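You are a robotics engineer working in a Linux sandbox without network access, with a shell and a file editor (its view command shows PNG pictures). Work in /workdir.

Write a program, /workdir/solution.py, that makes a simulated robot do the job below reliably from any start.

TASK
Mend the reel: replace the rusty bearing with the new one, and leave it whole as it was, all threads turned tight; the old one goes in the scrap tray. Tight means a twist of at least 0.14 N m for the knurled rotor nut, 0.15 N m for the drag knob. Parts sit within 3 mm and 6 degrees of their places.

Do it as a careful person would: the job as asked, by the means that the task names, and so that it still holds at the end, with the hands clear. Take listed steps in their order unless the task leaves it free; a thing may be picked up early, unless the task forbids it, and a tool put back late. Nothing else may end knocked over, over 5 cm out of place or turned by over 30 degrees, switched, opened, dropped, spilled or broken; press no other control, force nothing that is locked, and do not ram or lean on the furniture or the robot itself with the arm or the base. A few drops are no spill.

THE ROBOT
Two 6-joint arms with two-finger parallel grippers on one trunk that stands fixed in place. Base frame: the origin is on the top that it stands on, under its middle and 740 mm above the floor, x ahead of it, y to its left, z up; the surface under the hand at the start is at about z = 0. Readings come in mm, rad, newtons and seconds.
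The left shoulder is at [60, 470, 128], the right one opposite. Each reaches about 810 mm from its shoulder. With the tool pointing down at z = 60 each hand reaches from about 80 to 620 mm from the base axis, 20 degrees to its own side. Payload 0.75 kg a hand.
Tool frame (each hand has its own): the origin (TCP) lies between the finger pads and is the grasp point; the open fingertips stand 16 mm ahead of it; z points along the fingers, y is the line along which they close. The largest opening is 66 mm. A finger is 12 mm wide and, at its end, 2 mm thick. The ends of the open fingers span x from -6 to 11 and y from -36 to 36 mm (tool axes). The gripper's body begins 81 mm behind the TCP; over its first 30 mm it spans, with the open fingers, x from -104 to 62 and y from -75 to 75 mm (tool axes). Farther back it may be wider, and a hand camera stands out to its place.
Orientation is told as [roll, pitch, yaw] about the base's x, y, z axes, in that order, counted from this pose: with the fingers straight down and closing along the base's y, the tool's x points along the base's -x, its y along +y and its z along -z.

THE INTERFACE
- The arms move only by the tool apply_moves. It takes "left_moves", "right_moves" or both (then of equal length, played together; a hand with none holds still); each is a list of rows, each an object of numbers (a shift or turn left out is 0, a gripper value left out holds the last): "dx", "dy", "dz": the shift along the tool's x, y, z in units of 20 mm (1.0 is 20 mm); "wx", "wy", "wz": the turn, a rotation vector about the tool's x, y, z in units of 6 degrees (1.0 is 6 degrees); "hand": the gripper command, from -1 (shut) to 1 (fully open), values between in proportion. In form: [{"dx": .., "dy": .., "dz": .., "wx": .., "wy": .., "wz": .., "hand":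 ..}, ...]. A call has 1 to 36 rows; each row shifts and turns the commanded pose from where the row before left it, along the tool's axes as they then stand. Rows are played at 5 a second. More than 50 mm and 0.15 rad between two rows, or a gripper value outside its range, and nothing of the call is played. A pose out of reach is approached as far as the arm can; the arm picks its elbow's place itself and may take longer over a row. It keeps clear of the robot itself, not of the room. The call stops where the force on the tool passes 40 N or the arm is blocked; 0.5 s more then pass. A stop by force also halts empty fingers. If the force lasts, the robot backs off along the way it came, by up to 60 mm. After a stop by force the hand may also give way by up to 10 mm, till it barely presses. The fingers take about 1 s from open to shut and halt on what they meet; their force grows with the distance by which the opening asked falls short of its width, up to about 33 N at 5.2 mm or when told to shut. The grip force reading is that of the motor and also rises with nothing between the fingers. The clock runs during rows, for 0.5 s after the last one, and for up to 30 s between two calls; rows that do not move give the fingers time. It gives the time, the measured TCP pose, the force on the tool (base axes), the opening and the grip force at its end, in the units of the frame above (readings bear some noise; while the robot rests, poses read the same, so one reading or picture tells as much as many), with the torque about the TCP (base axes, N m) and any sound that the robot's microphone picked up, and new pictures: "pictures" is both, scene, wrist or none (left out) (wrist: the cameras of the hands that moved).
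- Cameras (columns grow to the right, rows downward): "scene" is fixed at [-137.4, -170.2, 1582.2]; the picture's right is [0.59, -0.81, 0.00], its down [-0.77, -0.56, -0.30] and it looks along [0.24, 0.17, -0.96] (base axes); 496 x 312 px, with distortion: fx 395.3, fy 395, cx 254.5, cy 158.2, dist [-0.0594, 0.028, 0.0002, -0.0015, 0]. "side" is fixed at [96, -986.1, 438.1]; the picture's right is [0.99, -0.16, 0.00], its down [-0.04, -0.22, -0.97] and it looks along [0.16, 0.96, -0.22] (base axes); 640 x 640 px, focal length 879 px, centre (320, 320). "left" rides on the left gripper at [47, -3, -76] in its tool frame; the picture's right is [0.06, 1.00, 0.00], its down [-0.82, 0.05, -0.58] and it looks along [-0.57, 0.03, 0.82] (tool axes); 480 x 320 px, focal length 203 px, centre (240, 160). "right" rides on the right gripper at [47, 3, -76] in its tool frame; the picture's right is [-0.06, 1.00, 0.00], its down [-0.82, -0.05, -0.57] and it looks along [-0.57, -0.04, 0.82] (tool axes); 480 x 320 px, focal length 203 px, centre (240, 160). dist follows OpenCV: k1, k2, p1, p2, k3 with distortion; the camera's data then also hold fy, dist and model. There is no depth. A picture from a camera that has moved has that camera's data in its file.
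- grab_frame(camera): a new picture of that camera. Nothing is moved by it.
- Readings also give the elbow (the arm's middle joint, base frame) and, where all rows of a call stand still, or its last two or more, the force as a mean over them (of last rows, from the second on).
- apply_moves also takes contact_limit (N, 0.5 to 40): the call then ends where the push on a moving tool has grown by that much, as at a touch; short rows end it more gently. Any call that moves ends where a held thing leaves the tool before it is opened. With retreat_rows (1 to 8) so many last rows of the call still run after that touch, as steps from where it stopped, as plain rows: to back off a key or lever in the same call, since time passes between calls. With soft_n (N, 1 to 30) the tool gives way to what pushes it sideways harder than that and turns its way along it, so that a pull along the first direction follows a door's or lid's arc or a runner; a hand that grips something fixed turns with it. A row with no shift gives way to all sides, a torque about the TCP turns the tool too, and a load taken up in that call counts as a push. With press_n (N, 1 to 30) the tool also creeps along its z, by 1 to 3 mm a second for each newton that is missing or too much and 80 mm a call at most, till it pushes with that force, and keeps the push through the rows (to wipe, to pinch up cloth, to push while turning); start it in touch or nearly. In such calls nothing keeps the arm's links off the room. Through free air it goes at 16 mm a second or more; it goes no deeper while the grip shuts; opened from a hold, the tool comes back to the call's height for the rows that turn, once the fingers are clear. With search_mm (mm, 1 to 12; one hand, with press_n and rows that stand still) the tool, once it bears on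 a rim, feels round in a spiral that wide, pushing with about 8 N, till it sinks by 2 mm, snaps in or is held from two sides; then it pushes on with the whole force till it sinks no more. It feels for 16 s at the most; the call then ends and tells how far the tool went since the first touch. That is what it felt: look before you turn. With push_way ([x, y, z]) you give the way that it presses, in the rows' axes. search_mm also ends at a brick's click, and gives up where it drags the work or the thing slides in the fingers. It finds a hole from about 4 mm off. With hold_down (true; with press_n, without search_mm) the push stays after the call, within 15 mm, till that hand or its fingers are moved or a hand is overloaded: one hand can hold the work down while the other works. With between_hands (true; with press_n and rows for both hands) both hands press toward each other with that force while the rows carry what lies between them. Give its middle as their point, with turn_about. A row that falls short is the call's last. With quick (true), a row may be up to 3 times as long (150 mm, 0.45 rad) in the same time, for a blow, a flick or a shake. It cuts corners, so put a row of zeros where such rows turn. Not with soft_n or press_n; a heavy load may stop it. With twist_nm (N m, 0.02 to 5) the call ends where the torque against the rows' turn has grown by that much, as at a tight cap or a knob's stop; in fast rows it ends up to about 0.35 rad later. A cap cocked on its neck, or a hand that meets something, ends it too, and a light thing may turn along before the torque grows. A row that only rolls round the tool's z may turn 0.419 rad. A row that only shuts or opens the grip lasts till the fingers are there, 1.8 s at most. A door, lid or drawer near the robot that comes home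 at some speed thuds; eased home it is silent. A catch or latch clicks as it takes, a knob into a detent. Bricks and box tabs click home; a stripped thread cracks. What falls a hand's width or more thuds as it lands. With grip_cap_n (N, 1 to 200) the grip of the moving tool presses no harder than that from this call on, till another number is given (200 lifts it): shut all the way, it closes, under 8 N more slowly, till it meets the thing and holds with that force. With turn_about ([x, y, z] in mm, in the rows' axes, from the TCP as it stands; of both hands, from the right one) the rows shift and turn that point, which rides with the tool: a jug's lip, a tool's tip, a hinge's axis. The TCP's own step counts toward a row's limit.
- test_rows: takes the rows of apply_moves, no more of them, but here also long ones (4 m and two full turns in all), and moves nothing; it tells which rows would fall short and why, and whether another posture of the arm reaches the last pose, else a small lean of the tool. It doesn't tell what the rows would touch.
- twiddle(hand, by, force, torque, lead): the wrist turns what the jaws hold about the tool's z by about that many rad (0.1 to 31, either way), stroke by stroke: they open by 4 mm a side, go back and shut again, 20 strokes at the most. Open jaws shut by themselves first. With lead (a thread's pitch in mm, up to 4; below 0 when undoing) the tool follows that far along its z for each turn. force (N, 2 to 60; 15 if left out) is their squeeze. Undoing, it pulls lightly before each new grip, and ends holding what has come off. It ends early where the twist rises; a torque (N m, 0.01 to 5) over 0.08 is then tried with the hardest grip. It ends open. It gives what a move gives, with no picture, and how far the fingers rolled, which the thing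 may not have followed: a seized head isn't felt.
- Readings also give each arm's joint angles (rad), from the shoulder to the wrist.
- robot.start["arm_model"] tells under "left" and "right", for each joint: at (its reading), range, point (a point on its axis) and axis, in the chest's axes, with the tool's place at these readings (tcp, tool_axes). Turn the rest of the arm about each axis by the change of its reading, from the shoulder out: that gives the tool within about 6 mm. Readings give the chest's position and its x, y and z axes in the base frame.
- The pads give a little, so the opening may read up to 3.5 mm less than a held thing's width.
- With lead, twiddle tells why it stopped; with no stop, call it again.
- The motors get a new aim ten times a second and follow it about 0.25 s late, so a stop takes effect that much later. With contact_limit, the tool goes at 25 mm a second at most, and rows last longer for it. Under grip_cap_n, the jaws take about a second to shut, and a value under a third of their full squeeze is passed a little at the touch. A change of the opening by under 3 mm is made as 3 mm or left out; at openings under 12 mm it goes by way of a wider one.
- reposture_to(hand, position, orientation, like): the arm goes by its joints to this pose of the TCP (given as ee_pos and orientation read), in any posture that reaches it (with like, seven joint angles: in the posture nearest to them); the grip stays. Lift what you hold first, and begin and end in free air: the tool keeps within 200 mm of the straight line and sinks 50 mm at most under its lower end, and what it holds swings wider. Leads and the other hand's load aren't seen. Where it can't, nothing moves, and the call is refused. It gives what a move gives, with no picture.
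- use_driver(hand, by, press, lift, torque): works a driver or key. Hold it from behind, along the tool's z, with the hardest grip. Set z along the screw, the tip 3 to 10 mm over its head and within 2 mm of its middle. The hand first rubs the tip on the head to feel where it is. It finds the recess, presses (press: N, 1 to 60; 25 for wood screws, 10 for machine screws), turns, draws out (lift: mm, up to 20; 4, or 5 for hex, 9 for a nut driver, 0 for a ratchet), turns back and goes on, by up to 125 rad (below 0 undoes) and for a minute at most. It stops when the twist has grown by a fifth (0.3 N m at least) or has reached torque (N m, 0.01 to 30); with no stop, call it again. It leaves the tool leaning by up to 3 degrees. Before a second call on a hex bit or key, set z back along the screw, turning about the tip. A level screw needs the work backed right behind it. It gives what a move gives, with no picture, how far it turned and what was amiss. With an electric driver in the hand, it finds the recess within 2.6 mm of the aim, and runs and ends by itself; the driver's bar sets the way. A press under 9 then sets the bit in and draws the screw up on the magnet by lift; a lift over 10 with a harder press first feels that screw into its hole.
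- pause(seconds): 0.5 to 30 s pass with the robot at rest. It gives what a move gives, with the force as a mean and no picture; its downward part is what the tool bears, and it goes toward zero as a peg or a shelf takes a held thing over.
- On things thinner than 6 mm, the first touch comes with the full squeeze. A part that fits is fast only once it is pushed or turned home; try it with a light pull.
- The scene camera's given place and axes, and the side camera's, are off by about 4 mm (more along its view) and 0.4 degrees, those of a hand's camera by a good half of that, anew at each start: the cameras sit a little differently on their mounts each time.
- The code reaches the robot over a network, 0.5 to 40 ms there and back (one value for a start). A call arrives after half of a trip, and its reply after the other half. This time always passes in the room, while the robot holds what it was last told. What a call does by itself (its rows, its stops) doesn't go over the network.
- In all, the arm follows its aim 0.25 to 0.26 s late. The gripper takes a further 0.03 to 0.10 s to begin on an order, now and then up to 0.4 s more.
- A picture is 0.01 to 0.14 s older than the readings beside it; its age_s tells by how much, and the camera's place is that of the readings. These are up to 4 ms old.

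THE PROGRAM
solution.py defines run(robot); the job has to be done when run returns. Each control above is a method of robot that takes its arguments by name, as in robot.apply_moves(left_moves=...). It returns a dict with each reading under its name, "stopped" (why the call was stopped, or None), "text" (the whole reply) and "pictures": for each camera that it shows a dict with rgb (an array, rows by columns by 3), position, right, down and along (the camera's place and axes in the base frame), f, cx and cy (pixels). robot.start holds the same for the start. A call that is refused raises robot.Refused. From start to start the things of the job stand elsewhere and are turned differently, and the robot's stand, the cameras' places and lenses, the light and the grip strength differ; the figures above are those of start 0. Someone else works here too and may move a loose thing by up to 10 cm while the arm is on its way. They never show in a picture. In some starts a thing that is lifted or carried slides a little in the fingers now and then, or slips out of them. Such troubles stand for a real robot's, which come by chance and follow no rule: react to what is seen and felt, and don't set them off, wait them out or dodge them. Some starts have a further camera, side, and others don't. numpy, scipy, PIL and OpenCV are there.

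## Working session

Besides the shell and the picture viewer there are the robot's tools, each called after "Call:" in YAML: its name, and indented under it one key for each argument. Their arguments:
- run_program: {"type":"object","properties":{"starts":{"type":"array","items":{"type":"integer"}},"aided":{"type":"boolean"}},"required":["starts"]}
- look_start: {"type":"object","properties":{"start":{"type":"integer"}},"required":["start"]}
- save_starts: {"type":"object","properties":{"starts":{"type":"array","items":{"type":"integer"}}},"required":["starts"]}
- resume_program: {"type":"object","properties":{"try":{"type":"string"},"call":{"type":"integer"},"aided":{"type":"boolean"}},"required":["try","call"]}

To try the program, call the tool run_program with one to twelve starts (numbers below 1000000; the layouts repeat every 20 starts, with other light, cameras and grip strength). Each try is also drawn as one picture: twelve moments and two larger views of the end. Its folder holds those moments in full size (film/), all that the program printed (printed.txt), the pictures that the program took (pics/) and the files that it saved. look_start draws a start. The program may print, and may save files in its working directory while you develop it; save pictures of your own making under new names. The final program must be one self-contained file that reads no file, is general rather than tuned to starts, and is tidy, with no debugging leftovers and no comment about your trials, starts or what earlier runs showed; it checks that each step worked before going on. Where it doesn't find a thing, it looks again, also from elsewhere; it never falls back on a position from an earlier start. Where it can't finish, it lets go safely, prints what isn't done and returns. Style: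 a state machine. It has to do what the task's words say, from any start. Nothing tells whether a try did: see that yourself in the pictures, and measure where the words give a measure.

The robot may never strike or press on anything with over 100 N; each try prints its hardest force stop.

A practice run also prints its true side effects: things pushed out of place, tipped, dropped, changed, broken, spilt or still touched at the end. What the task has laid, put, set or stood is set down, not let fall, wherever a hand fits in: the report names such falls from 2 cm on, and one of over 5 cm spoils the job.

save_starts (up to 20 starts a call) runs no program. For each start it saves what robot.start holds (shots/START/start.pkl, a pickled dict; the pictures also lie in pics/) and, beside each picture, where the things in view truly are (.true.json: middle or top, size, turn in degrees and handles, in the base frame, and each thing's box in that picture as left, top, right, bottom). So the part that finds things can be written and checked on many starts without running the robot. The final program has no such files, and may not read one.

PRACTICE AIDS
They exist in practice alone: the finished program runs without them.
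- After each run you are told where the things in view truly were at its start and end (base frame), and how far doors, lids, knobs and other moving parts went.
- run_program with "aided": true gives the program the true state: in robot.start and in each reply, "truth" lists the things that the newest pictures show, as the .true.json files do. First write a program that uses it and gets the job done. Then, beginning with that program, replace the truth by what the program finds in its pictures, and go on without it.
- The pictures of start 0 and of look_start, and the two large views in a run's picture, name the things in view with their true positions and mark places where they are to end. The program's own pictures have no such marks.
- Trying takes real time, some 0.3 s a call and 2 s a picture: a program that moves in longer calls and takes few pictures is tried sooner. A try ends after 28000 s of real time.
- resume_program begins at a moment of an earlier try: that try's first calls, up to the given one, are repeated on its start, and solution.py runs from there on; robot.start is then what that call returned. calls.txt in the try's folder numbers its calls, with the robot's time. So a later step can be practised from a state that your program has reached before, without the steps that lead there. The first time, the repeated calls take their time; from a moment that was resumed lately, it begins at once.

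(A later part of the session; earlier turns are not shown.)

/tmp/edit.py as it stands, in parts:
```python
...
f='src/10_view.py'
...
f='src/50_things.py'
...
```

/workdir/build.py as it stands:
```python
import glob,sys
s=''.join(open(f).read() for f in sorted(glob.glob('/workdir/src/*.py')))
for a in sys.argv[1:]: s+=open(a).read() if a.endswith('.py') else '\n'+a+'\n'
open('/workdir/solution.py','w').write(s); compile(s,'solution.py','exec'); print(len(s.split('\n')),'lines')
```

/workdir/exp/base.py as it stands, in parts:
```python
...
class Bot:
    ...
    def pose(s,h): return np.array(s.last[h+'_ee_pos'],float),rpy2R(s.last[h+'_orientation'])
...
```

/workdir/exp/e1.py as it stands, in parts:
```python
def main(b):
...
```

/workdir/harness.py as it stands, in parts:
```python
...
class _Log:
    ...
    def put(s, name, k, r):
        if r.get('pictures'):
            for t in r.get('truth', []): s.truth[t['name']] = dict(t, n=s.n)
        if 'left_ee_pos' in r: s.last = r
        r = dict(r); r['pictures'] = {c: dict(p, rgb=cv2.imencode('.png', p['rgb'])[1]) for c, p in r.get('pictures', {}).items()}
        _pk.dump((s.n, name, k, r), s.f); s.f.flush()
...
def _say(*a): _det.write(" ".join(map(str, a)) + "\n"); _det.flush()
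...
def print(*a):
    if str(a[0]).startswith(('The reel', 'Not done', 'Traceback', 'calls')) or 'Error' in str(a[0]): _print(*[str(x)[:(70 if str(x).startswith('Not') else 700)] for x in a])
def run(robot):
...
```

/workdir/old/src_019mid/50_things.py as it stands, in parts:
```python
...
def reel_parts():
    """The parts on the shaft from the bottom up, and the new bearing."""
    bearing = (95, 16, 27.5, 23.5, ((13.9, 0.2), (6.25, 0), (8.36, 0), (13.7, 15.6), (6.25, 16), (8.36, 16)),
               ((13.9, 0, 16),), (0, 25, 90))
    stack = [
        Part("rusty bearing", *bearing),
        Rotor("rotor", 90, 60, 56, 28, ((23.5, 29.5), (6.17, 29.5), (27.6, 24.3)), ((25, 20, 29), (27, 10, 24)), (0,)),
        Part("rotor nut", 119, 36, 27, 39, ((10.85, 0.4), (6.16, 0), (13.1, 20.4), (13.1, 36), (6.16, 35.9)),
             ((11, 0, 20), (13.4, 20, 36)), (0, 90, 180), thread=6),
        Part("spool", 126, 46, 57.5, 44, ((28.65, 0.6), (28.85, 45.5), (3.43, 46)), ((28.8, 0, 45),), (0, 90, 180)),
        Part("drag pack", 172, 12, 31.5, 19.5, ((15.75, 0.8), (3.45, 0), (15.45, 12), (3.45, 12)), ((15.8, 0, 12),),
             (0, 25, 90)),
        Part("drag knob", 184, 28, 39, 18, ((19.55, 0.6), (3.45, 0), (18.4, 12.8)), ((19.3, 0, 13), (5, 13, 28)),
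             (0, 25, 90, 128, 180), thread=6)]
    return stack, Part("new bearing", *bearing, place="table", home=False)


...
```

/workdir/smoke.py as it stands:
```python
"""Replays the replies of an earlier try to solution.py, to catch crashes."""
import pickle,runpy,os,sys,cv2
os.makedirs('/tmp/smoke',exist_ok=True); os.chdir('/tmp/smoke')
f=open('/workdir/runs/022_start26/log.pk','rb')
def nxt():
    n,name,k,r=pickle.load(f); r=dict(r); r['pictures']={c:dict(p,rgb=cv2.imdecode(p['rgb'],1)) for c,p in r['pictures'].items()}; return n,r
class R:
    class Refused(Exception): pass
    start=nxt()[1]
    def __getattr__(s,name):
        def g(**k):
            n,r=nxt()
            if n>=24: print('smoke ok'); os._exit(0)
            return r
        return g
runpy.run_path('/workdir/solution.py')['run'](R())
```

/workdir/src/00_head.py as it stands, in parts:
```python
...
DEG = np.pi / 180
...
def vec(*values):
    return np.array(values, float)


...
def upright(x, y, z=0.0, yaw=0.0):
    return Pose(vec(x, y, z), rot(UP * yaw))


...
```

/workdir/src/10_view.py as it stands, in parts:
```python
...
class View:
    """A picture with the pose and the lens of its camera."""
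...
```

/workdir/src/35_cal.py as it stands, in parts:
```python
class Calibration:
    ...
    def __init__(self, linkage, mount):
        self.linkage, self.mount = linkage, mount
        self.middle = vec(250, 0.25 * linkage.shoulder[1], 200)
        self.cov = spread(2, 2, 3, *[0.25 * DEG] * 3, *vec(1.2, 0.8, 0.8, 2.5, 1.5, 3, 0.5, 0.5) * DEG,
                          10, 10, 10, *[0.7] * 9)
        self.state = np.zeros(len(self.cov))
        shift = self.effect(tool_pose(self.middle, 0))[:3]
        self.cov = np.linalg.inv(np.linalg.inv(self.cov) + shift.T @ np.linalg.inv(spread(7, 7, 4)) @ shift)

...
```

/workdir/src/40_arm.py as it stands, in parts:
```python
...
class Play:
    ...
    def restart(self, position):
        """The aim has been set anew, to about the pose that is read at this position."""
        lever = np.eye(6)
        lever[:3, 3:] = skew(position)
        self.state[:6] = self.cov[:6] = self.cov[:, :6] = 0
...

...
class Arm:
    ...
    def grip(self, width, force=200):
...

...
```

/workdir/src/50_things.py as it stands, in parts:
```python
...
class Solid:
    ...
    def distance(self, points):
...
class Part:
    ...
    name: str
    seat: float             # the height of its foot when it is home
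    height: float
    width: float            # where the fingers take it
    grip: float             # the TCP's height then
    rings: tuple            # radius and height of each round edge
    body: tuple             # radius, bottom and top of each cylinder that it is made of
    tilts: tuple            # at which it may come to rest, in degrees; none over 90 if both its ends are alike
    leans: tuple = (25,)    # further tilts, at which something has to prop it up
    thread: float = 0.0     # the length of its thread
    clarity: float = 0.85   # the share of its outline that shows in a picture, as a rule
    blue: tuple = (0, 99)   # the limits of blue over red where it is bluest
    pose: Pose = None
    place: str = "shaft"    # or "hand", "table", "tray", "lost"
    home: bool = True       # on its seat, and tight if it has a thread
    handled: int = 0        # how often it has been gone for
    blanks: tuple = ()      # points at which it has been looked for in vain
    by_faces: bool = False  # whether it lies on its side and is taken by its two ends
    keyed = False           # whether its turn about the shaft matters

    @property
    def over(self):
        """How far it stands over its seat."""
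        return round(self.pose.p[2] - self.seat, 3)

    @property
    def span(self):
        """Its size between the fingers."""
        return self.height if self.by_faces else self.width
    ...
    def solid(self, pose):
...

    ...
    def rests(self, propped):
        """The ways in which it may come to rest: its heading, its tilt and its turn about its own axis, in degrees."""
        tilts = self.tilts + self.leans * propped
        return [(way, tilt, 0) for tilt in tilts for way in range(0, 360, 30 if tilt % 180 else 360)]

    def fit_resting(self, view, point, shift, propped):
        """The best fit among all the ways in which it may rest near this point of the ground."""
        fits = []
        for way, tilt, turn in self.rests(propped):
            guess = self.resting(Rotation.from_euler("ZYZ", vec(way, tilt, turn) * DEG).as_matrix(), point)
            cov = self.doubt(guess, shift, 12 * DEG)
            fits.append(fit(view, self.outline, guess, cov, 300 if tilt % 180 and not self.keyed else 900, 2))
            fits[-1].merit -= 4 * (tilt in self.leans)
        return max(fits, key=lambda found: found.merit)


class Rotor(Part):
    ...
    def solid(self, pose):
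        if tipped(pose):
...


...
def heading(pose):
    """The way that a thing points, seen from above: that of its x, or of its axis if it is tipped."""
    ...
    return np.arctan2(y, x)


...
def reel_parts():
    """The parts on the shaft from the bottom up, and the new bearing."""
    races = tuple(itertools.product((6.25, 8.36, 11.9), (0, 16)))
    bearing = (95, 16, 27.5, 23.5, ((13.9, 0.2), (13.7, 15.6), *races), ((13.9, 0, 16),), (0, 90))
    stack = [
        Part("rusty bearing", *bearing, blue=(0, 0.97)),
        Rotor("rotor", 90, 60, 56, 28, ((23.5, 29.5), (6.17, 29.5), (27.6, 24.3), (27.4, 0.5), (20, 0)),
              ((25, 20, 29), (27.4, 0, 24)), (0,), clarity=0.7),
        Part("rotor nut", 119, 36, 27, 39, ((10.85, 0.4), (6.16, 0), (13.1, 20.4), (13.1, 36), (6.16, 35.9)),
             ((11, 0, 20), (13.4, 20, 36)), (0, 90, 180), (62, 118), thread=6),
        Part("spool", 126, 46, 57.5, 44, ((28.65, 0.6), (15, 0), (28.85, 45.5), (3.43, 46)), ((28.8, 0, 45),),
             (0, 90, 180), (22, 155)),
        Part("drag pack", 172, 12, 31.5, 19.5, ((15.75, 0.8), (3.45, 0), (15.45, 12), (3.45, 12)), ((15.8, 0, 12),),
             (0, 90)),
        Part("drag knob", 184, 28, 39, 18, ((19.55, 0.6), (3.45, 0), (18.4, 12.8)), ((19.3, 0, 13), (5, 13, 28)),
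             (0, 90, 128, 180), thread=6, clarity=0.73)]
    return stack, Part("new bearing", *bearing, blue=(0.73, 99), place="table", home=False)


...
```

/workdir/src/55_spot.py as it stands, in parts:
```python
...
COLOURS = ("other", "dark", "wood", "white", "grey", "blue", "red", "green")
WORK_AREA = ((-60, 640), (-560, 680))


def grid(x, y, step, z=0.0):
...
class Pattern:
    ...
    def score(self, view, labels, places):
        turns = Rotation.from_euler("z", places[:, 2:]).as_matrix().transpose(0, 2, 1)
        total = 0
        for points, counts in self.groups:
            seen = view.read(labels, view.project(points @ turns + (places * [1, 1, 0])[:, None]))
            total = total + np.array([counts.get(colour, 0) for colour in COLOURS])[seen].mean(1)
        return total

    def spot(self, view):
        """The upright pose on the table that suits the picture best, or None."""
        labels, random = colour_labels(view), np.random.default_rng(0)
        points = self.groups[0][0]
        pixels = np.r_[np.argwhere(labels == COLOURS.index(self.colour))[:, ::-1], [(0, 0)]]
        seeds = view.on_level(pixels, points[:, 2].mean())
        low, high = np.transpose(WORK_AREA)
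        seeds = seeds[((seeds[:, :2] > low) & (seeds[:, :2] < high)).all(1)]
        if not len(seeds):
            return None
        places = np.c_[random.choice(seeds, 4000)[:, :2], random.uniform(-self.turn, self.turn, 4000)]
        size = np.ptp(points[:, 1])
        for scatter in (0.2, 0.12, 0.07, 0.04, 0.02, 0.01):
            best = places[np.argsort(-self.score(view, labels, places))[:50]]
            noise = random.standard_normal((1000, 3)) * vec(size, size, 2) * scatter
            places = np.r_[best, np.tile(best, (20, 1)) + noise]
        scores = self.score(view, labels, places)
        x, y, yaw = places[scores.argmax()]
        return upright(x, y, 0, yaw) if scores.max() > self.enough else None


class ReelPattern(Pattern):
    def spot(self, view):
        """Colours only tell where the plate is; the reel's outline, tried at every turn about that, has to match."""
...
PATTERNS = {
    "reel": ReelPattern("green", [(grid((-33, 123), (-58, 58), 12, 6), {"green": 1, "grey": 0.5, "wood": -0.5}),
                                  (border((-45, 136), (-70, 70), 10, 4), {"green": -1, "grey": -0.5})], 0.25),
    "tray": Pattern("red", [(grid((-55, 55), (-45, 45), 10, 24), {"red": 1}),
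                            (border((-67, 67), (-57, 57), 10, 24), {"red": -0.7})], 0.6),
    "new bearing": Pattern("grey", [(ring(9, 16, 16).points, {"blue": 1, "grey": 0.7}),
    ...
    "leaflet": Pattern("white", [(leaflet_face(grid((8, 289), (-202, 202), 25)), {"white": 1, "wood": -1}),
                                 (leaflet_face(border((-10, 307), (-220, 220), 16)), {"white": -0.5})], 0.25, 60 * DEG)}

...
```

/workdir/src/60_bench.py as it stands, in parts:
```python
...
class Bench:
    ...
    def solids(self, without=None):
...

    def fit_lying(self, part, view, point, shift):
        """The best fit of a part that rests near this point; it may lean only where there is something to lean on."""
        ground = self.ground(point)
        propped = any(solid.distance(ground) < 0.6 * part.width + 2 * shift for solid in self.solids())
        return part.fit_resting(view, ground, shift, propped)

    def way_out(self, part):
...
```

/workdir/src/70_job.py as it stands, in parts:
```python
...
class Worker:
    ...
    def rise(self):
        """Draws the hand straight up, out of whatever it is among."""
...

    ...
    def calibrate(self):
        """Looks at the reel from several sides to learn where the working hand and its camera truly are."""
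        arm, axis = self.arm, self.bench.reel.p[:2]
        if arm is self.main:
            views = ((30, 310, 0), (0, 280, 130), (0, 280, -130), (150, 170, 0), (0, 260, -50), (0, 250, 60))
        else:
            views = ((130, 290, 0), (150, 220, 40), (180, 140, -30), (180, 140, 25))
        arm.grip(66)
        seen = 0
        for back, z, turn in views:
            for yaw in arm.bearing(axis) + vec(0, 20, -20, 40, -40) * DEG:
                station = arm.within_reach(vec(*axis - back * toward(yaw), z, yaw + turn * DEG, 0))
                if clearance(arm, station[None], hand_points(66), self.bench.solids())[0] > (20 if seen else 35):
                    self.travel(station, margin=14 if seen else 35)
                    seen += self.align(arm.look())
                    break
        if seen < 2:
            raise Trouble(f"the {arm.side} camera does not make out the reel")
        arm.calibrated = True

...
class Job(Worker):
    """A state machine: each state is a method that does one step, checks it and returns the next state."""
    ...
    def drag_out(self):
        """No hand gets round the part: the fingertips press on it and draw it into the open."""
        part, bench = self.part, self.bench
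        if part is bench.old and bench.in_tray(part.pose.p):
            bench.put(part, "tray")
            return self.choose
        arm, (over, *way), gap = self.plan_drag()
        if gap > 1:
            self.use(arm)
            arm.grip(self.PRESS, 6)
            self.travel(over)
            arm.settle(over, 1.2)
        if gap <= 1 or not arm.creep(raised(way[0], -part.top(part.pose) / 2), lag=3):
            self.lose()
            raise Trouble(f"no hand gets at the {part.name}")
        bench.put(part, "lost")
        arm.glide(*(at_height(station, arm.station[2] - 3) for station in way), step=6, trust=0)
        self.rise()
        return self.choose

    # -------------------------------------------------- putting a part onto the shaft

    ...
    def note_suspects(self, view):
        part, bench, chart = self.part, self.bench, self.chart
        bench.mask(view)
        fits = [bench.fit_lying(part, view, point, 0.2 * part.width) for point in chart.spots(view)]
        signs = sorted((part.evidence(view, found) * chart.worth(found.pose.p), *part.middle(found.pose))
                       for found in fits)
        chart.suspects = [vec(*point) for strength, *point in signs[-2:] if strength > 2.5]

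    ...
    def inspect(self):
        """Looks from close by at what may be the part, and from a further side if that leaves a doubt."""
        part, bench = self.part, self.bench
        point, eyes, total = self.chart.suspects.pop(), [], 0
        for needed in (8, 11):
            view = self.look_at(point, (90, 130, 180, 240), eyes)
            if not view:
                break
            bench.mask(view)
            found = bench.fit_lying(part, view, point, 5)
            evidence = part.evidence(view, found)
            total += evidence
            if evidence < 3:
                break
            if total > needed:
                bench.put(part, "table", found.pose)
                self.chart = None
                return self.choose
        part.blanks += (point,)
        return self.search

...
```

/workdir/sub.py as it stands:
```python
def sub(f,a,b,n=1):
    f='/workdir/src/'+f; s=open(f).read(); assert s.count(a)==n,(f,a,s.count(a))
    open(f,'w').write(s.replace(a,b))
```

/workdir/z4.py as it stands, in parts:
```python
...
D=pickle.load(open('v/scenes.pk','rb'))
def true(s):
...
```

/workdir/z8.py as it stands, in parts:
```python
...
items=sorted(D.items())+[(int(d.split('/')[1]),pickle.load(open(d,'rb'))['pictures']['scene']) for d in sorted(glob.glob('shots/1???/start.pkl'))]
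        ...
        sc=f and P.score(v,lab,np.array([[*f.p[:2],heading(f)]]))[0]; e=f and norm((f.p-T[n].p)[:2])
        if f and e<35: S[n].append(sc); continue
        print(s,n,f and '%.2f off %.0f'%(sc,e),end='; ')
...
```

View /workdir/v/a.jpg

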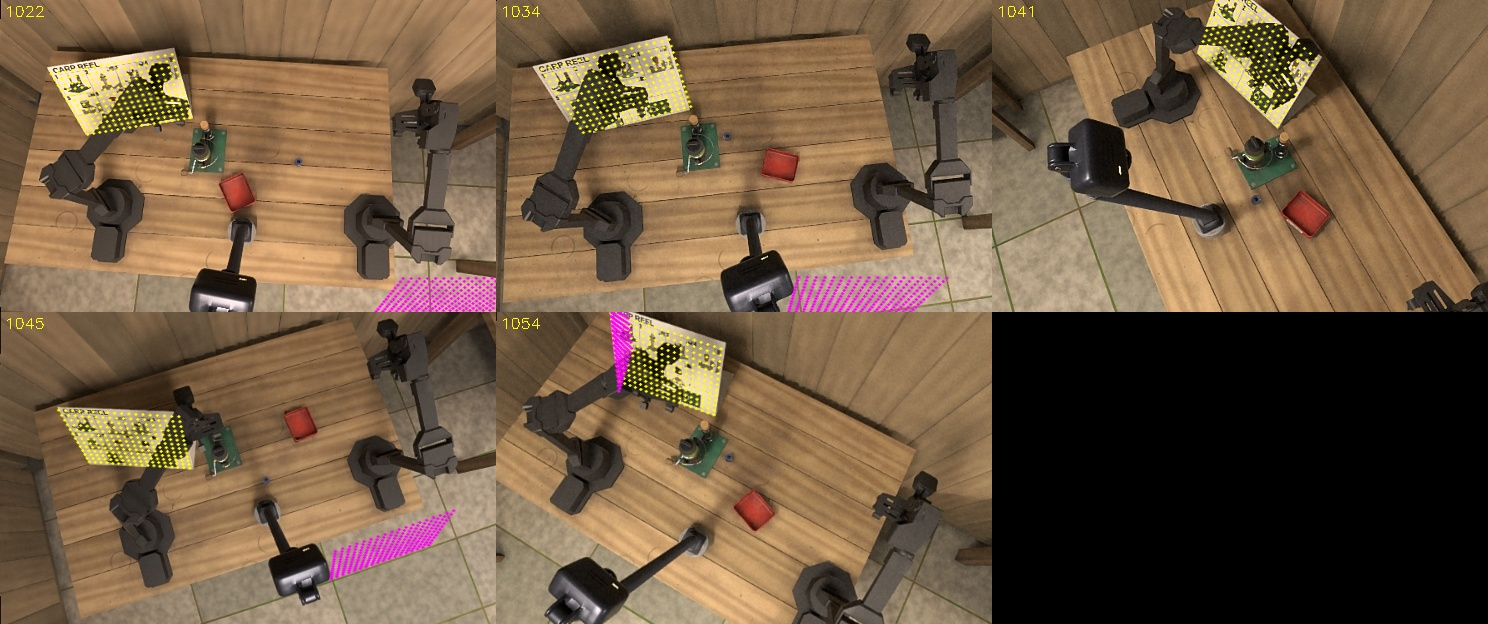

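```bash
cd /workdir && python - <<'EOF'
from sub import sub
sub('55_spot.py','''        low, high = np.transpose(WORK_AREA)
        seeds = seeds[((seeds[:, :2] > low) & (seeds[:, :2] < high)).all(1)]
''','''        seeds = seeds[in_work_area(seeds)]
''')
sub('55_spot.py','''            total = total + np.array([counts.get(colour, 0) for colour in COLOURS])[seen].mean(1)
        return total
''','''            total = total + np.array([counts.get(colour, 0) for colour in COLOURS])[seen].mean(1)
        return total * in_work_area(places)
''')
sub('55_spot.py','''WORK_AREA = ((-60, 640), (-560, 680))

''','''

def in_work_area(points):
    return ((points[:, :2] > (-60, -560)) & (points[:, :2] < (640, 680))).all(1)

''')
sub('55_spot.py','16)), {"white": -0.5})], 0.25','16)), {"white": -1})], 0.25')
EOF
grep -n WORK_AREA src/*; sed -i 's/if f and e<35: S\[n\].append(sc); continue/if f and e<35: S[n].append(sc if s<1000 else 9); continue/' z8.py; python z8.py leaflet; python - <<'EOF'
import sys; sys.path.insert(0,'/workdir')
from z4 import *
for s,p in sorted(D.items()):
    if 'leaflet' not in true(s): f=PATTERNS['leaflet'].spot(View(p)); print(s,f and (f.p,round(heading(f)/DEG)))
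EOF
```

```text
1037 leaflet None; {'leaflet': array([0.51, 0.57, 0.59, 0.6 , 0.62, 0.63])}
29 (array([562.75, 459.33,   0.  ]), -9)
31 (array([471.42, 508.69,   0.  ]), -19)
32 (array([490.1 , 524.33,   0.  ]), 14)
49 (array([570.56, 455.94,   0.  ]), -8)
69 (array([568.4, 437.1,   0. ]), -8)
71 (array([466.33, 501.69,   0.  ]), -18)
72 (array([482.1 , 515.59,   0.  ]), 14)
89 (array([567.17, 444.72,   0.  ]), -9)
91 (array([476.56, 505.19,   0.  ]), -19)
92 (array([491.89, 520.11,   0.  ]), 14)
```

```bash
cd /workdir && python - <<'EOF'
from sub import sub
sub('50_things.py','''    leans: tuple = (25,)    # further tilts, at which something has to prop it up
''','')
sub('50_things.py','''    keyed = False           # whether its turn about the shaft matters
''','''    keyed = False           # whether its turn about the shaft matters
    LEANS = (23, 45, 67, 113, 135, 157)     # the tilts that are tried if it may be propped up or poised on its rim
''')
sub('50_things.py','''        tilts = self.tilts + self.leans * propped
''','''        tilts = self.tilts + tuple(lean for lean in self.LEANS if propped and lean < max(self.tilts))
''')
sub('50_things.py','4 * (tilt in self.leans)','4 * (tilt in self.LEANS)')
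sub('50_things.py','(0, 90, 180), (62, 118), thread=6)','(0, 90, 180), thread=6)')
sub('50_things.py','(0, 90, 180), (22, 155)),','(0, 90, 180)),')
sub('60_bench.py','''    def fit_lying(self, part, view, point, shift):
        """The best fit of a part that rests near this point; it may lean only where there is something to lean on."""
        ground = self.ground(point)
        propped = any(solid.distance(ground) < 0.6 * part.width + 2 * shift for solid in self.solids())
        return part.fit_resting(view, ground, shift, propped)
''','''    def fit_lying(self, part, view, point):
        """A first fit of a part that rests near this point; it may lean only where there is something to lean on."""
        ground = self.ground(point)
        propped = any(solid.distance(ground) < part.width for solid in self.solids())
        return part.fit_resting(view, ground, 0.2 * part.width, propped)
''')
sub('70_job.py','bench.fit_lying(part, view, point, 0.2 * part.width)','bench.fit_lying(part, view, point)')
sub('70_job.py','found = bench.fit_lying(part, view, point, 5)','found = part.fit_resting(view, bench.ground(point), 5, propped=True)')
sub('35_cal.py','''        self.middle = vec(250, 0.25 * linkage.shoulder[1], 200)
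''','''        self.middle = vec(250, 0.25 * linkage.shoulder[1], 200)
        self.reset()

    def reset(self):
''')
sub('70_job.py','''        arm.grip(66)
        seen = 0
''','''        arm.calibration.reset()
        arm.grip(66)
        seen = 0
''')
sub('70_job.py','''        self.rise()
        return self.choose

    def withdraw''','''        self.rise()
        return self.choose if self.main.calibrated else self.survey

    def withdraw''')
EOF
cat exp/h3.py | head -50; sed -n 700,712p runs/035_start88/calls.txt; tail -2 runs/035_start88/calls.txt
```

```text
_rng=np.random.default_rng(int(_time.time()*1000)%100000+_os.getpid())
_NAMES=['rotor']*7+['rotor nut']*2+['spool']*1+['drag knob']*1+['rusty bearing']+['drag pack']
_T=str(_rng.choice(_NAMES)); _n=[0]; _N=9; _TMAX=1500
Job.PATIENCE=80; Job.MISHAPS=60
def _true(job,name):
    N={'rotor':'reel rotor','spool':'loaded spool','rotor nut':'knurled rotor nut'}.get(name,name)
    t=job.robot.truth.get(N); return t and {k:t[k] for k in ('centre','yaw','tilt','n')}
_deliver=Job.deliver; _choose=Job.choose
def _dl(job):
    a=job.arm; part=job.part
    if part.name!=_T or abs(job.tilt_in_hand())>5*DEG or a is not job.main: return _deliver(job)
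    _force[0]=_rng.random()<.4
    if _n[0]: _say('REGAINED',job.robot.n,_T); part.handled=0
    if _n[0]>=_N or job.robot.last['t']>_TMAX: return job.withdraw
    _n[0]+=1; b=job.bench; pts=np.vstack([hand_points(a.width),job.held.apply(part.corners())])
    for _ in range(50):
        d=toward(_rng.uniform(60,250)*DEG); r=_rng.uniform(15,170); z=_rng.uniform(70,150) if r>110 else _rng.uniform(150,215) if r>70 else 212
        yaw=job.yaw_for_reel() if part.keyed else job.yaw
        g=job.station_for(vec(*b.reel.p[:2]+r*d,z),yaw); g[4]+=part.keyed*_rng.uniform(-.7,.7); s=_rng.choice([-1,1]); g0=g+vec(*s*30*d,0,0,0); g1=g-vec(*s*20*d,0,0,0)
        if clearance(a,along([g0,g1],8),pts,b.solids()).min()>12: break
    job.travel(g0); send=a.send
    def s2(rows,**o):
        rows=[dict(r) for r in rows]; rows[0]['hand']=min((a.width+5)/33-1,1); del a.send; return send(rows,**o)
    a.send=s2; a.glide(g1); _say('DROP',job.robot.n,part.name,job.foot()); raise Trouble('injected')
_dl.__name__='deliver'; Job.deliver=_dl
def _ch(job):
    p=[p for p in job.bench.parts if p.name==_T][0]
    if _n[0] and not any(q.place=='lost' for q in job.bench.parts):
        job.part=p; p.handled+=1
        if p.handled>12: return job.withdraw
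        if p.place=='shaft': _say('FOUND on shaft',p.pose.p); p.over; return job.reach_round
        job.bench.put(p,'table'); return job.pick_up
    return _choose(job)
_ch.__name__='choose'; Job.choose=_ch
_ins=Job.inspect
def _in2(job):
    r=_ins(job)
    if job.part.place=='table': _say('FOUND',job.part.name,job.part.middle(job.part.pose),'tilt %.0f'%(np.arccos(np.clip(job.part.pose.R[2,2],-1,1))/DEG),'true',_true(job,job.part.name))
    return r
_in2.__name__='inspect'; Job.inspect=_in2
_wd=Job.withdraw
def _wd2(job):
    _say('FOUND at last', _T, _true(job,_T)); return _wd(job)
_wd2.__name__='withdraw'; Job.withdraw=_wd2
_cmp=Chart.compare
def _cmp2(ch,a,b):
    h=ch.hope.copy(); _cmp(ch,a,b); d=(ch.hope-h)/300+.1; out=[]
    for _ in range(5):
        i=np.unravel_index(d.argmax(),d.shape)
        if d[i]>.1001: out.append((ch.points[i][:2].round(),round(float(d[i]),2))); d[ch.near(ch.points[i],40)]=0
700 969.9 s apply_moves
701 977.3 s apply_moves
702 978.0 s apply_moves
703 980.1 s apply_moves
704 988.2 s apply_moves
705 991.2 s apply_moves
706 991.9 s apply_moves
707 995.8 s apply_moves
708 998.0 s apply_moves
709 998.7 s apply_moves
710 1000.3 s apply_moves
711 1006.2 s apply_moves
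712 1007.0 s apply_moves
749 1119.8 s apply_moves
750 1125.5 s apply_moves
```

```bash
cd /workdir && python build.py harness.py && timeout 500 python -u smoke.py 2>&1 | tail -5
```

```text
2206 lines
smoke ok
```

Call:
run_program:
  starts: [86,88]
  aided: true

```text
start 86: the program ran to its end; ended at 1047 s after 819 calls; force stops 0; side effects: none; picture: runs/039_start86/film.png
truly, at the start (base frame, mm): new bearing middle [271.0, 23.0, 8.0], turned -140.0 degrees; reel rotor middle [250.0, 134.0, 120.0], turned -90.0 degrees; loaded spool middle [250.0, 150.0, 149.0], turned -90.0 degrees; drag pack middle [250.0, 150.0, 178.0], turned -90.0 degrees; drag knob middle [250.0, 150.0, 198.0], turned -90.0 degrees; scrap tray inside top [221.0, -127.0, 4.0], turned 7.0 degrees; leaflet middle [509.0, 440.0, 133.0], turned -99.0 degrees
truly, at the end (base frame, mm): new bearing middle [250.0, 150.0, 103.0], turned -143.0 degrees; reel rotor middle [250.0, 134.0, 120.0], turned -90.0 degrees; loaded spool middle [249.0, 150.0, 149.0], turned -89.0 degrees; drag pack middle [250.0, 149.0, 178.0], turned -92.0 degrees; drag knob middle [250.0, 150.0, 198.0], turned 56.0 degrees; rusty bearing middle [221.0, -126.0, 12.0], turned -85.0 degrees; scrap tray inside top [221.0, -127.0, 4.0], turned 7.0 degrees; leaflet middle [509.0, 440.0, 133.0], turned -99.0 degrees
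The reel is mended; the rusty bearing is in the tray.
calls 819 t 1047.4

start 88: the program ran to its end; ended at 1084 s after 811 calls; force stops 0; side effects: none; picture: runs/039_start88/film.png
truly, at the start (base frame, mm): new bearing middle [168.0, -3.0, 8.0], turned 152.0 degrees; reel rotor middle [300.0, 84.0, 120.0], turned -90.0 degrees; loaded spool middle [300.0, 100.0, 149.0], turned -90.0 degrees; drag pack middle [300.0, 100.0, 178.0], turned -90.0 degrees; drag knob middle [300.0, 100.0, 198.0], turned -90.0 degrees; scrap tray inside top [206.0, -155.0, 4.0], turned -63.0 degrees
truly, at the end (base frame, mm): new bearing middle [300.0, 99.0, 103.0], turned 154.0 degrees; reel rotor middle [301.0, 84.0, 120.0], turned -88.0 degrees; loaded spool middle [300.0, 100.0, 149.0], turned -90.0 degrees; drag pack middle [300.0, 100.0, 178.0], turned -96.0 degrees; drag knob middle [300.0, 100.0, 198.0], turned 53.0 degrees; rusty bearing middle [207.0, -152.0, 12.0], turned -48.0 degrees; scrap tray inside top [206.0, -155.0, 4.0], turned -63.0 degrees; leaflet middle [544.0, 457.0, 133.0], turned -98.0 degrees
The reel is mended; the rusty bearing is in the tray.
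calls 811 t 1083.8
```

```bash
cd /workdir && grep -n -E "TROUBLE|miss|search|inspect|evidence" runs/039_start88/detail.txt | cut -c1-200 | head -30; ls runs/039_start88/ck | sort -n | tail -22 | tr '\n' ' '; cat runs/035_start88/pics/708_left.json; grep -c . runs/035_start88/calls.txt; awk '{print $4}' runs/035_start88/calls.txt | sort | uniq -c; grep grab runs/035_start88/calls.txt
```

```text
161:  #375 TROUBLE the right arm was stopped in row 5 (right hand): the held thing left the tool; the commanded pose is now the measured one | st [ -23.3 -103.7   58.2] [45.1  0.2] F [1.  3.6 1.1] Tz 
163:#378 t=533 miss rusty bearing
171:  evidence 28.1 [276.9  -3.8   7.7] far 180
172:#379 t=534 search rusty bearing
173:#379 t=534 inspect rusty bearing
176:  evidence 30.6 [276.6  -4.    7.9] far 178
593_screw_on.pk 627_tighten.pk 643_let_go.pk 647_choose.pk 647_pick_up.pk 663_deliver.pk 663_slide_on.pk 694_let_go.pk 697_choose.pk 697_pick_up.pk 710_deliver.pk 710_slide_on.pk 726_let_go.pk 729_choose.pk 729_pick_up.pk 746_deliver.pk 746_slide_on.pk 761_screw_on.pk 795_tighten.pk 804_let_go.pk 808_choose.pk 808_withdraw.pk {"position": [338.1, 225.2, 299.7], "right": [0.2161, 0.9763, -0.0174], "down": [0.7979, -0.1663, 0.5794], "along": [0.5628, -0.1391, -0.8148], "f": 203.3, "cx": 240.0, "cy": 160.0, "age_s": 0.045}750
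    744 apply_moves
      6 grab_frame
3 3.8 s grab_frame
6 10.5 s grab_frame
9 15.7 s grab_frame
12 21.1 s grab_frame
687 942.9 s grab_frame
690 949.6 s grab_frame
```

```bash
cd /workdir && cat > exp/h6.py <<'EOF'
_RESUME=('039_start88',647,'choose')
def _hook(job):
    L=job.robot; L.n=656
    for a in job.arms:
        a.readings=L.start; a.aim=a.read; a.play.restart(a.aim.p)
    job.arm=job.main; job.held=None
    b=job.bench; sp=[p for p in b.parts if p.name=='spool'][0]; job.part=sp
    _say([(p.name,p.place,p.pose.p) for p in b.parts])
    b.put(sp,'lost',upright(380,215,120))
    Job.survey=Job.choose; job.run()
_HOOK=_hook
EOF
python build.py harness.py exp/h6.py
```

```text
2217 lines
```

Call:
resume_program:
  try: "035_start88"
  call: 656
  aided: true

```text
start 88: the program ran to its end; ended at 1168 s after 219 calls; force stops 0; side effects: none; picture: runs/040_start88/film.png
truly, at the start (base frame, mm): new bearing middle [168.0, -3.0, 8.0], turned 152.0 degrees; reel rotor middle [300.0, 84.0, 120.0], turned -90.0 degrees; loaded spool middle [300.0, 100.0, 149.0], turned -90.0 degrees; drag pack middle [300.0, 100.0, 178.0], turned -90.0 degrees; drag knob middle [300.0, 100.0, 198.0], turned -90.0 degrees; scrap tray inside top [206.0, -155.0, 4.0], turned -63.0 degrees
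truly, at the end (base frame, mm): new bearing middle [300.0, 100.0, 103.0], turned 155.0 degrees; reel rotor middle [301.0, 84.0, 120.0], turned -87.0 degrees; loaded spool middle [300.0, 99.0, 149.0], turned -58.0 degrees; drag pack middle [300.0, 99.0, 178.0], turned -102.0 degrees; drag knob middle [300.0, 100.0, 198.0], turned 53.0 degrees; rusty bearing middle [208.0, -154.0, 12.0], turned -48.0 degrees; scrap tray inside top [206.0, -155.0, 4.0], turned -63.0 degrees; leaflet middle [544.0, 457.0, 133.0], turned -98.0 degrees
The reel is mended; the rusty bearing is in the tray.
```

```bash
cd /workdir && ls -d runs/04* && head -70 runs/040_start88/detail.txt | cut -c1-210
```

```text
runs/040_start88
[('rusty bearing', 'tray', array([ 208.8, -148.7,    3.5])), ('rotor', 'shaft', array([301.2, 102. ,  90. ])), ('rotor nut', 'shaft', array([301.2, 102. , 119. ])), ('spool', 'table', array([387.4, 219. ,  -0.4
#656 t=864 miss spool
  #661 align reel sup 0.90 n 165 [ 0.1 -0.2  0. ] [-0.  -0.1  0. ]
  #661 sight spool sup 0.56 n 41 [-1.  -0.   5.2] [ 0.8 -0.2 -0. ] at [300.2 102.  131.2] tilt 1
  #661 sight spool sup 0.48 n 35 [-2.9  2.2 -6.4] [-0.9  0.7  0. ] at [298.2 104.3 151.6] tilt 1
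  #662 align reel sup 0.89 n 162 [ 0.2  0.2 -0. ] [ 0.1 -0.1  0. ]
  #662 resting spool sup 0.75 n 30 [-30.   -1.9  28.3] [0. 0. 0.] at [402.5 203.1  28.3] tilt 93
  #662 resting spool sup 0.26 n 14 [-12.3 -46.1  28.7] [0. 0. 0.] at [245.2 191.4  28.7] tilt 88
  #662 resting spool sup 0.96 n 25 [-40.6  14.5  28.8] [0. 0. 0.] at [ 229.4 -130.5   28.8] tilt 93
  #662 resting spool sup 0.36 n 31 [ -6.9 -26.5  28.5] [0. 0. 0.] at [278.1 -84.   28.5] tilt 89
  #662 resting spool sup 0.39 n 24 [-2.4 20.8 28.8] [0. 0. 0.] at [277.6 408.3  28.8] tilt 90
  #662 resting spool sup 0.39 n 16 [-23.1 -19.5  28.3] [0. 0. 0.] at [471.9  38.   28.3] tilt 90
#662 t=871 search spool
  #665 align reel sup 0.94 n 83 [ 0.4  0.3 -0.5] [ 0. -0.  0.]
  #665 resting spool sup 0.80 n 90 [-40.7  13.4  17.9] [0. 0. 0.] at [389.3 243.4  17.9] tilt 47
  #665 resting spool sup 0.76 n 50 [-9.7 -4.8 28.7] [0. 0. 0.] at [407.8 127.7  35.4] tilt 83
  #665 resting spool sup 0.69 n 35 [-8.9  8.  29.1] [0. 0. 0.] at [351.1 145.5  35.8] tilt 89
  #665 resting spool sup 0.76 n 88 [12.3 38.3 17.6] [0. 0. 0.] at [389.8 243.3  17.6] tilt 47
  #665 resting spool sup 0.66 n 35 [ 45.6 -32.3  29.1] [0. 0. 0.] at [608.1 170.2  29.1] tilt 90
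  #665 resting spool sup 0.48 n 44 [ 1.6 -9.2 43.6] [0. 0. 0.] at [484.1 105.8  43.6] tilt 112
  evidence 8.9 [387.9 226.7  33.7] far 235
  evidence 1.8 [406.6 104.9  38.2] far 250
  evidence 7.8 [388.1 226.6  33.4] far 236
#665 t=882 search spool
#665 t=882 inspect spool
  #668 resting spool sup 0.87 n 115 [ 0.2 18.8 22.1] [0. 0. 0.] at [388.1 245.6  22.1] tilt 48
  evidence 18.3 [386.9 228.6  37.5] far 152
#668 t=892 pick_up spool
  grasp left [386.4 221.2  55.6] [86. 15.] gap 18.2
  #671 sight spool sup 0.90 n 75 [-0.3 -0.9  0.1] [1.3 0.4 0.5] at [387.8 244.7  22.1] tilt 49
  #673 sight spool sup 0.93 n 75 [0.4 0.2 0.3] [ 0.2 -0.4 -0.4] at [388.2 244.8  22.4] tilt 49
  #683 creep False | st [ 85.2 117.5  56.3] [86.1 15. ] F [ 0.2 -1.   2.1] Tz 0.01 w 65.8 0.0
  #686 check_hold spool sup 0.98 n 53 [-0.  -0.2 -1. ] [-0.3  0.1  0. ] held [-15.3   0.   39.9] -34.2
#686 t=914 deliver spool
#686 t=914 put_down spool
  spot [386.6 219.    0. ]
  #688 check_hold spool sup 0.98 n 53 [-0.  -0.1 -0. ] [-0.1  0.  -0. ] held [-15.2   0.1  39.9] -34.0
  #695 creep True foot [ 87.5 115.7  -0.1] | st [ 84.6 125.4  41.5] [105.  -34.6] F [-2.1  2.2 11.1] Tz -0.01 w 56.1 32.7
  #699 align reel sup 0.64 n 46 [-0.8 -0.  -0.2] [ 0.   0.1 -0. ]
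  #699 sight spool sup 0.96 n 78 [-0.   0.6  0.4] [0.2 0.1 0. ] at [388.6 218.3   0.4] tilt 0
#699 t=929 pick_up spool
  grasp left [389.9 218.1  44.4] [-4.5  0. ] gap 16.0
  #702 sight spool sup 0.96 n 75 [ 1.2 -0.8 -0.3] [-0.2 -0.9 -0. ] at [389.8 217.5   0.2] tilt 1
  #704 sight spool sup 0.94 n 75 [ 0.3 -0.  -0.4] [ 0.  -0.8  0. ] at [390.1 217.5  -0.3] tilt 2
  #715 creep False | st [ 89.7 114.6  43.3] [-4.7 -0.1] F [-0.1 -0.4  2.1] Tz 0.04 w 66.0 0.0
  #720 check_hold spool sup 0.96 n 65 [-1.6  0.   0.4] [0.  1.4 0. ] held [ 2.3 -0.1 43.3] -0.2
#720 t=953 deliver spool
#720 t=953 slide_on spool
  #722 align reel sup 0.82 n 62 [-0.  -0.2  0.1] [-0.  0. -0.]
  #722 check_hold spool sup 0.93 n 62 [-0.3 -0.   0.2] [-0.   0.4  0. ] held [ 2.6 -0.1 43.1] 0.2
  #751 creep True foot [ -0.2  -0.9 126. ] | st [  2.   -0.2 169.1] [0.1 0.6] F [-1.5 -0.4 15.6] Tz -0.03 w 57.4 32.8
#751 t=980 let_go spool
  #754 align reel sup 0.89 n 206 [-0.1  0.2 -0.1] [ 0.2 -0.   0. ]
  #754 sight spool sup 0.89 n 66 [ 0.8 -0.1 -0.6] [ 0.4 -1.2  0. ] at [302.  102.  125.4] tilt 1
#754 t=984 pick_up drag pack
  grasp left [179.9 106.7  19.7] [-134.6    0. ] gap 14.6
  #757 sight drag pack sup 0.95 n 80 [ 0.1  0.1 -0.1] [-0.  0.  0.] at [180.8 107.7   0.1] tilt 0
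  #759 sight drag pack sup 0.91 n 77 [ 0.2  0.5 -0.2] [ 0.1 -0.2 -0. ] at [181.1 108.1  -0.1] tilt 0
  #764 creep False | st [-120.5    5.5   19.2] [-134.7   -0.1] F [ 0.1 -0.4  1.9] Tz -0.05 w 48.0 0.0
  #767 check_hold drag pack sup 0.97 n 65 [ 0.1  0.2 -0. ] [-1.2  1.1  0. ] held [ 0.7 -0.1 19. ] -1.8
#767 t=1003 deliver drag pack
#767 t=1003 slide_on drag pack
  #770 align reel sup 0.87 n 131 [ 0.1 -0.4 -0.2] [ 0.  -0.   0.1]
  #770 check_hold drag pack sup 0.97 n 64 [ 0.   0.1 -0.6] [-0.1  2.5  0. ] held [ 0.7  0.  19.7] 0.8
  #786 creep True foot [  0.3  -0.5 171.5] | st [  0.5  -0.3 191.2] [0.3 1.2] F [ 0.8  0.1 16.9] Tz -0.02 w 29.9 32.6
#786 t=1027 let_go drag pack
  #789 align reel sup 0.88 n 198 [0.1 0.2 0.3] [ 0.2 -0.   0. ]
  #789 sight drag pack sup 0.91 n 77 [ 0.  -0.6 -0.3] [-0.3  0.2  0. ] at [301.2 101.4 171.7] tilt 0
#789 t=1030 pick_up drag knob
  grasp left [308.  217.9  18.7] [42.  0.] gap 18.8
```

```bash
cd /workdir && cp -r src old/src_040 && python build.py harness.py && cat sm.py && rm -rf runs/02[0-9]_*/log.pk runs/02[0-9]_*/o runs/01*_*/log.pk && df -h . | tail -1
```

```text
2206 lines
import sys,re,glob
for d in sorted(glob.glob('/workdir/runs/%s*/detail.txt'%sys.argv[1])):
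    print('==',d.split('/')[-2],end=' '); out=[]; last=None; hot=0; seen={}
    for l in open(d):
        if l.startswith('#'):
            w=l.split(); name=w[2][:6]
            if name in ('recove','miss','lose'): hot=6
            if hot>0 and name not in ('delive','recove','lose','unscre','screw_','tighte','let_go') or name=='withdr':
                if name==last and name=='search': out[-1]+='+'
                else: out.append(w[0][1:]+':'+name+('('+w[-1][:4]+')' if w[2] in('reach_round','pick_up','miss') else ''))
                last=name
                if name not in ('search','inspec'): hot-=1
        elif l.startswith('DROP'): out.append('\n   '+l.strip()[:170])
        elif l.startswith('FOUND'): out.append('<'+re.sub(r"[ ]+"," ",re.sub(r"[{}':,]|centre|yaw|\.\d","",l.strip()[5:]))+'>')
        elif 'injected' in l: pass
        elif 'TROUBLE' in l:
            m=l.split('TROUBLE')[1].split('|')[0].split('; the comm')[0].split('(the read')[0]; seen[m]=seen.get(m,0)+1
            if seen[m]<3: out.append('\n   !'+l.split()[0]+m)
            else: out.append('!')
        elif 'Error' in l or 'File' in l: out.append('\n'+l)
    print(' '.join(out)[:1800])
/dev/vda        252G   47G   35G  58% /
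```

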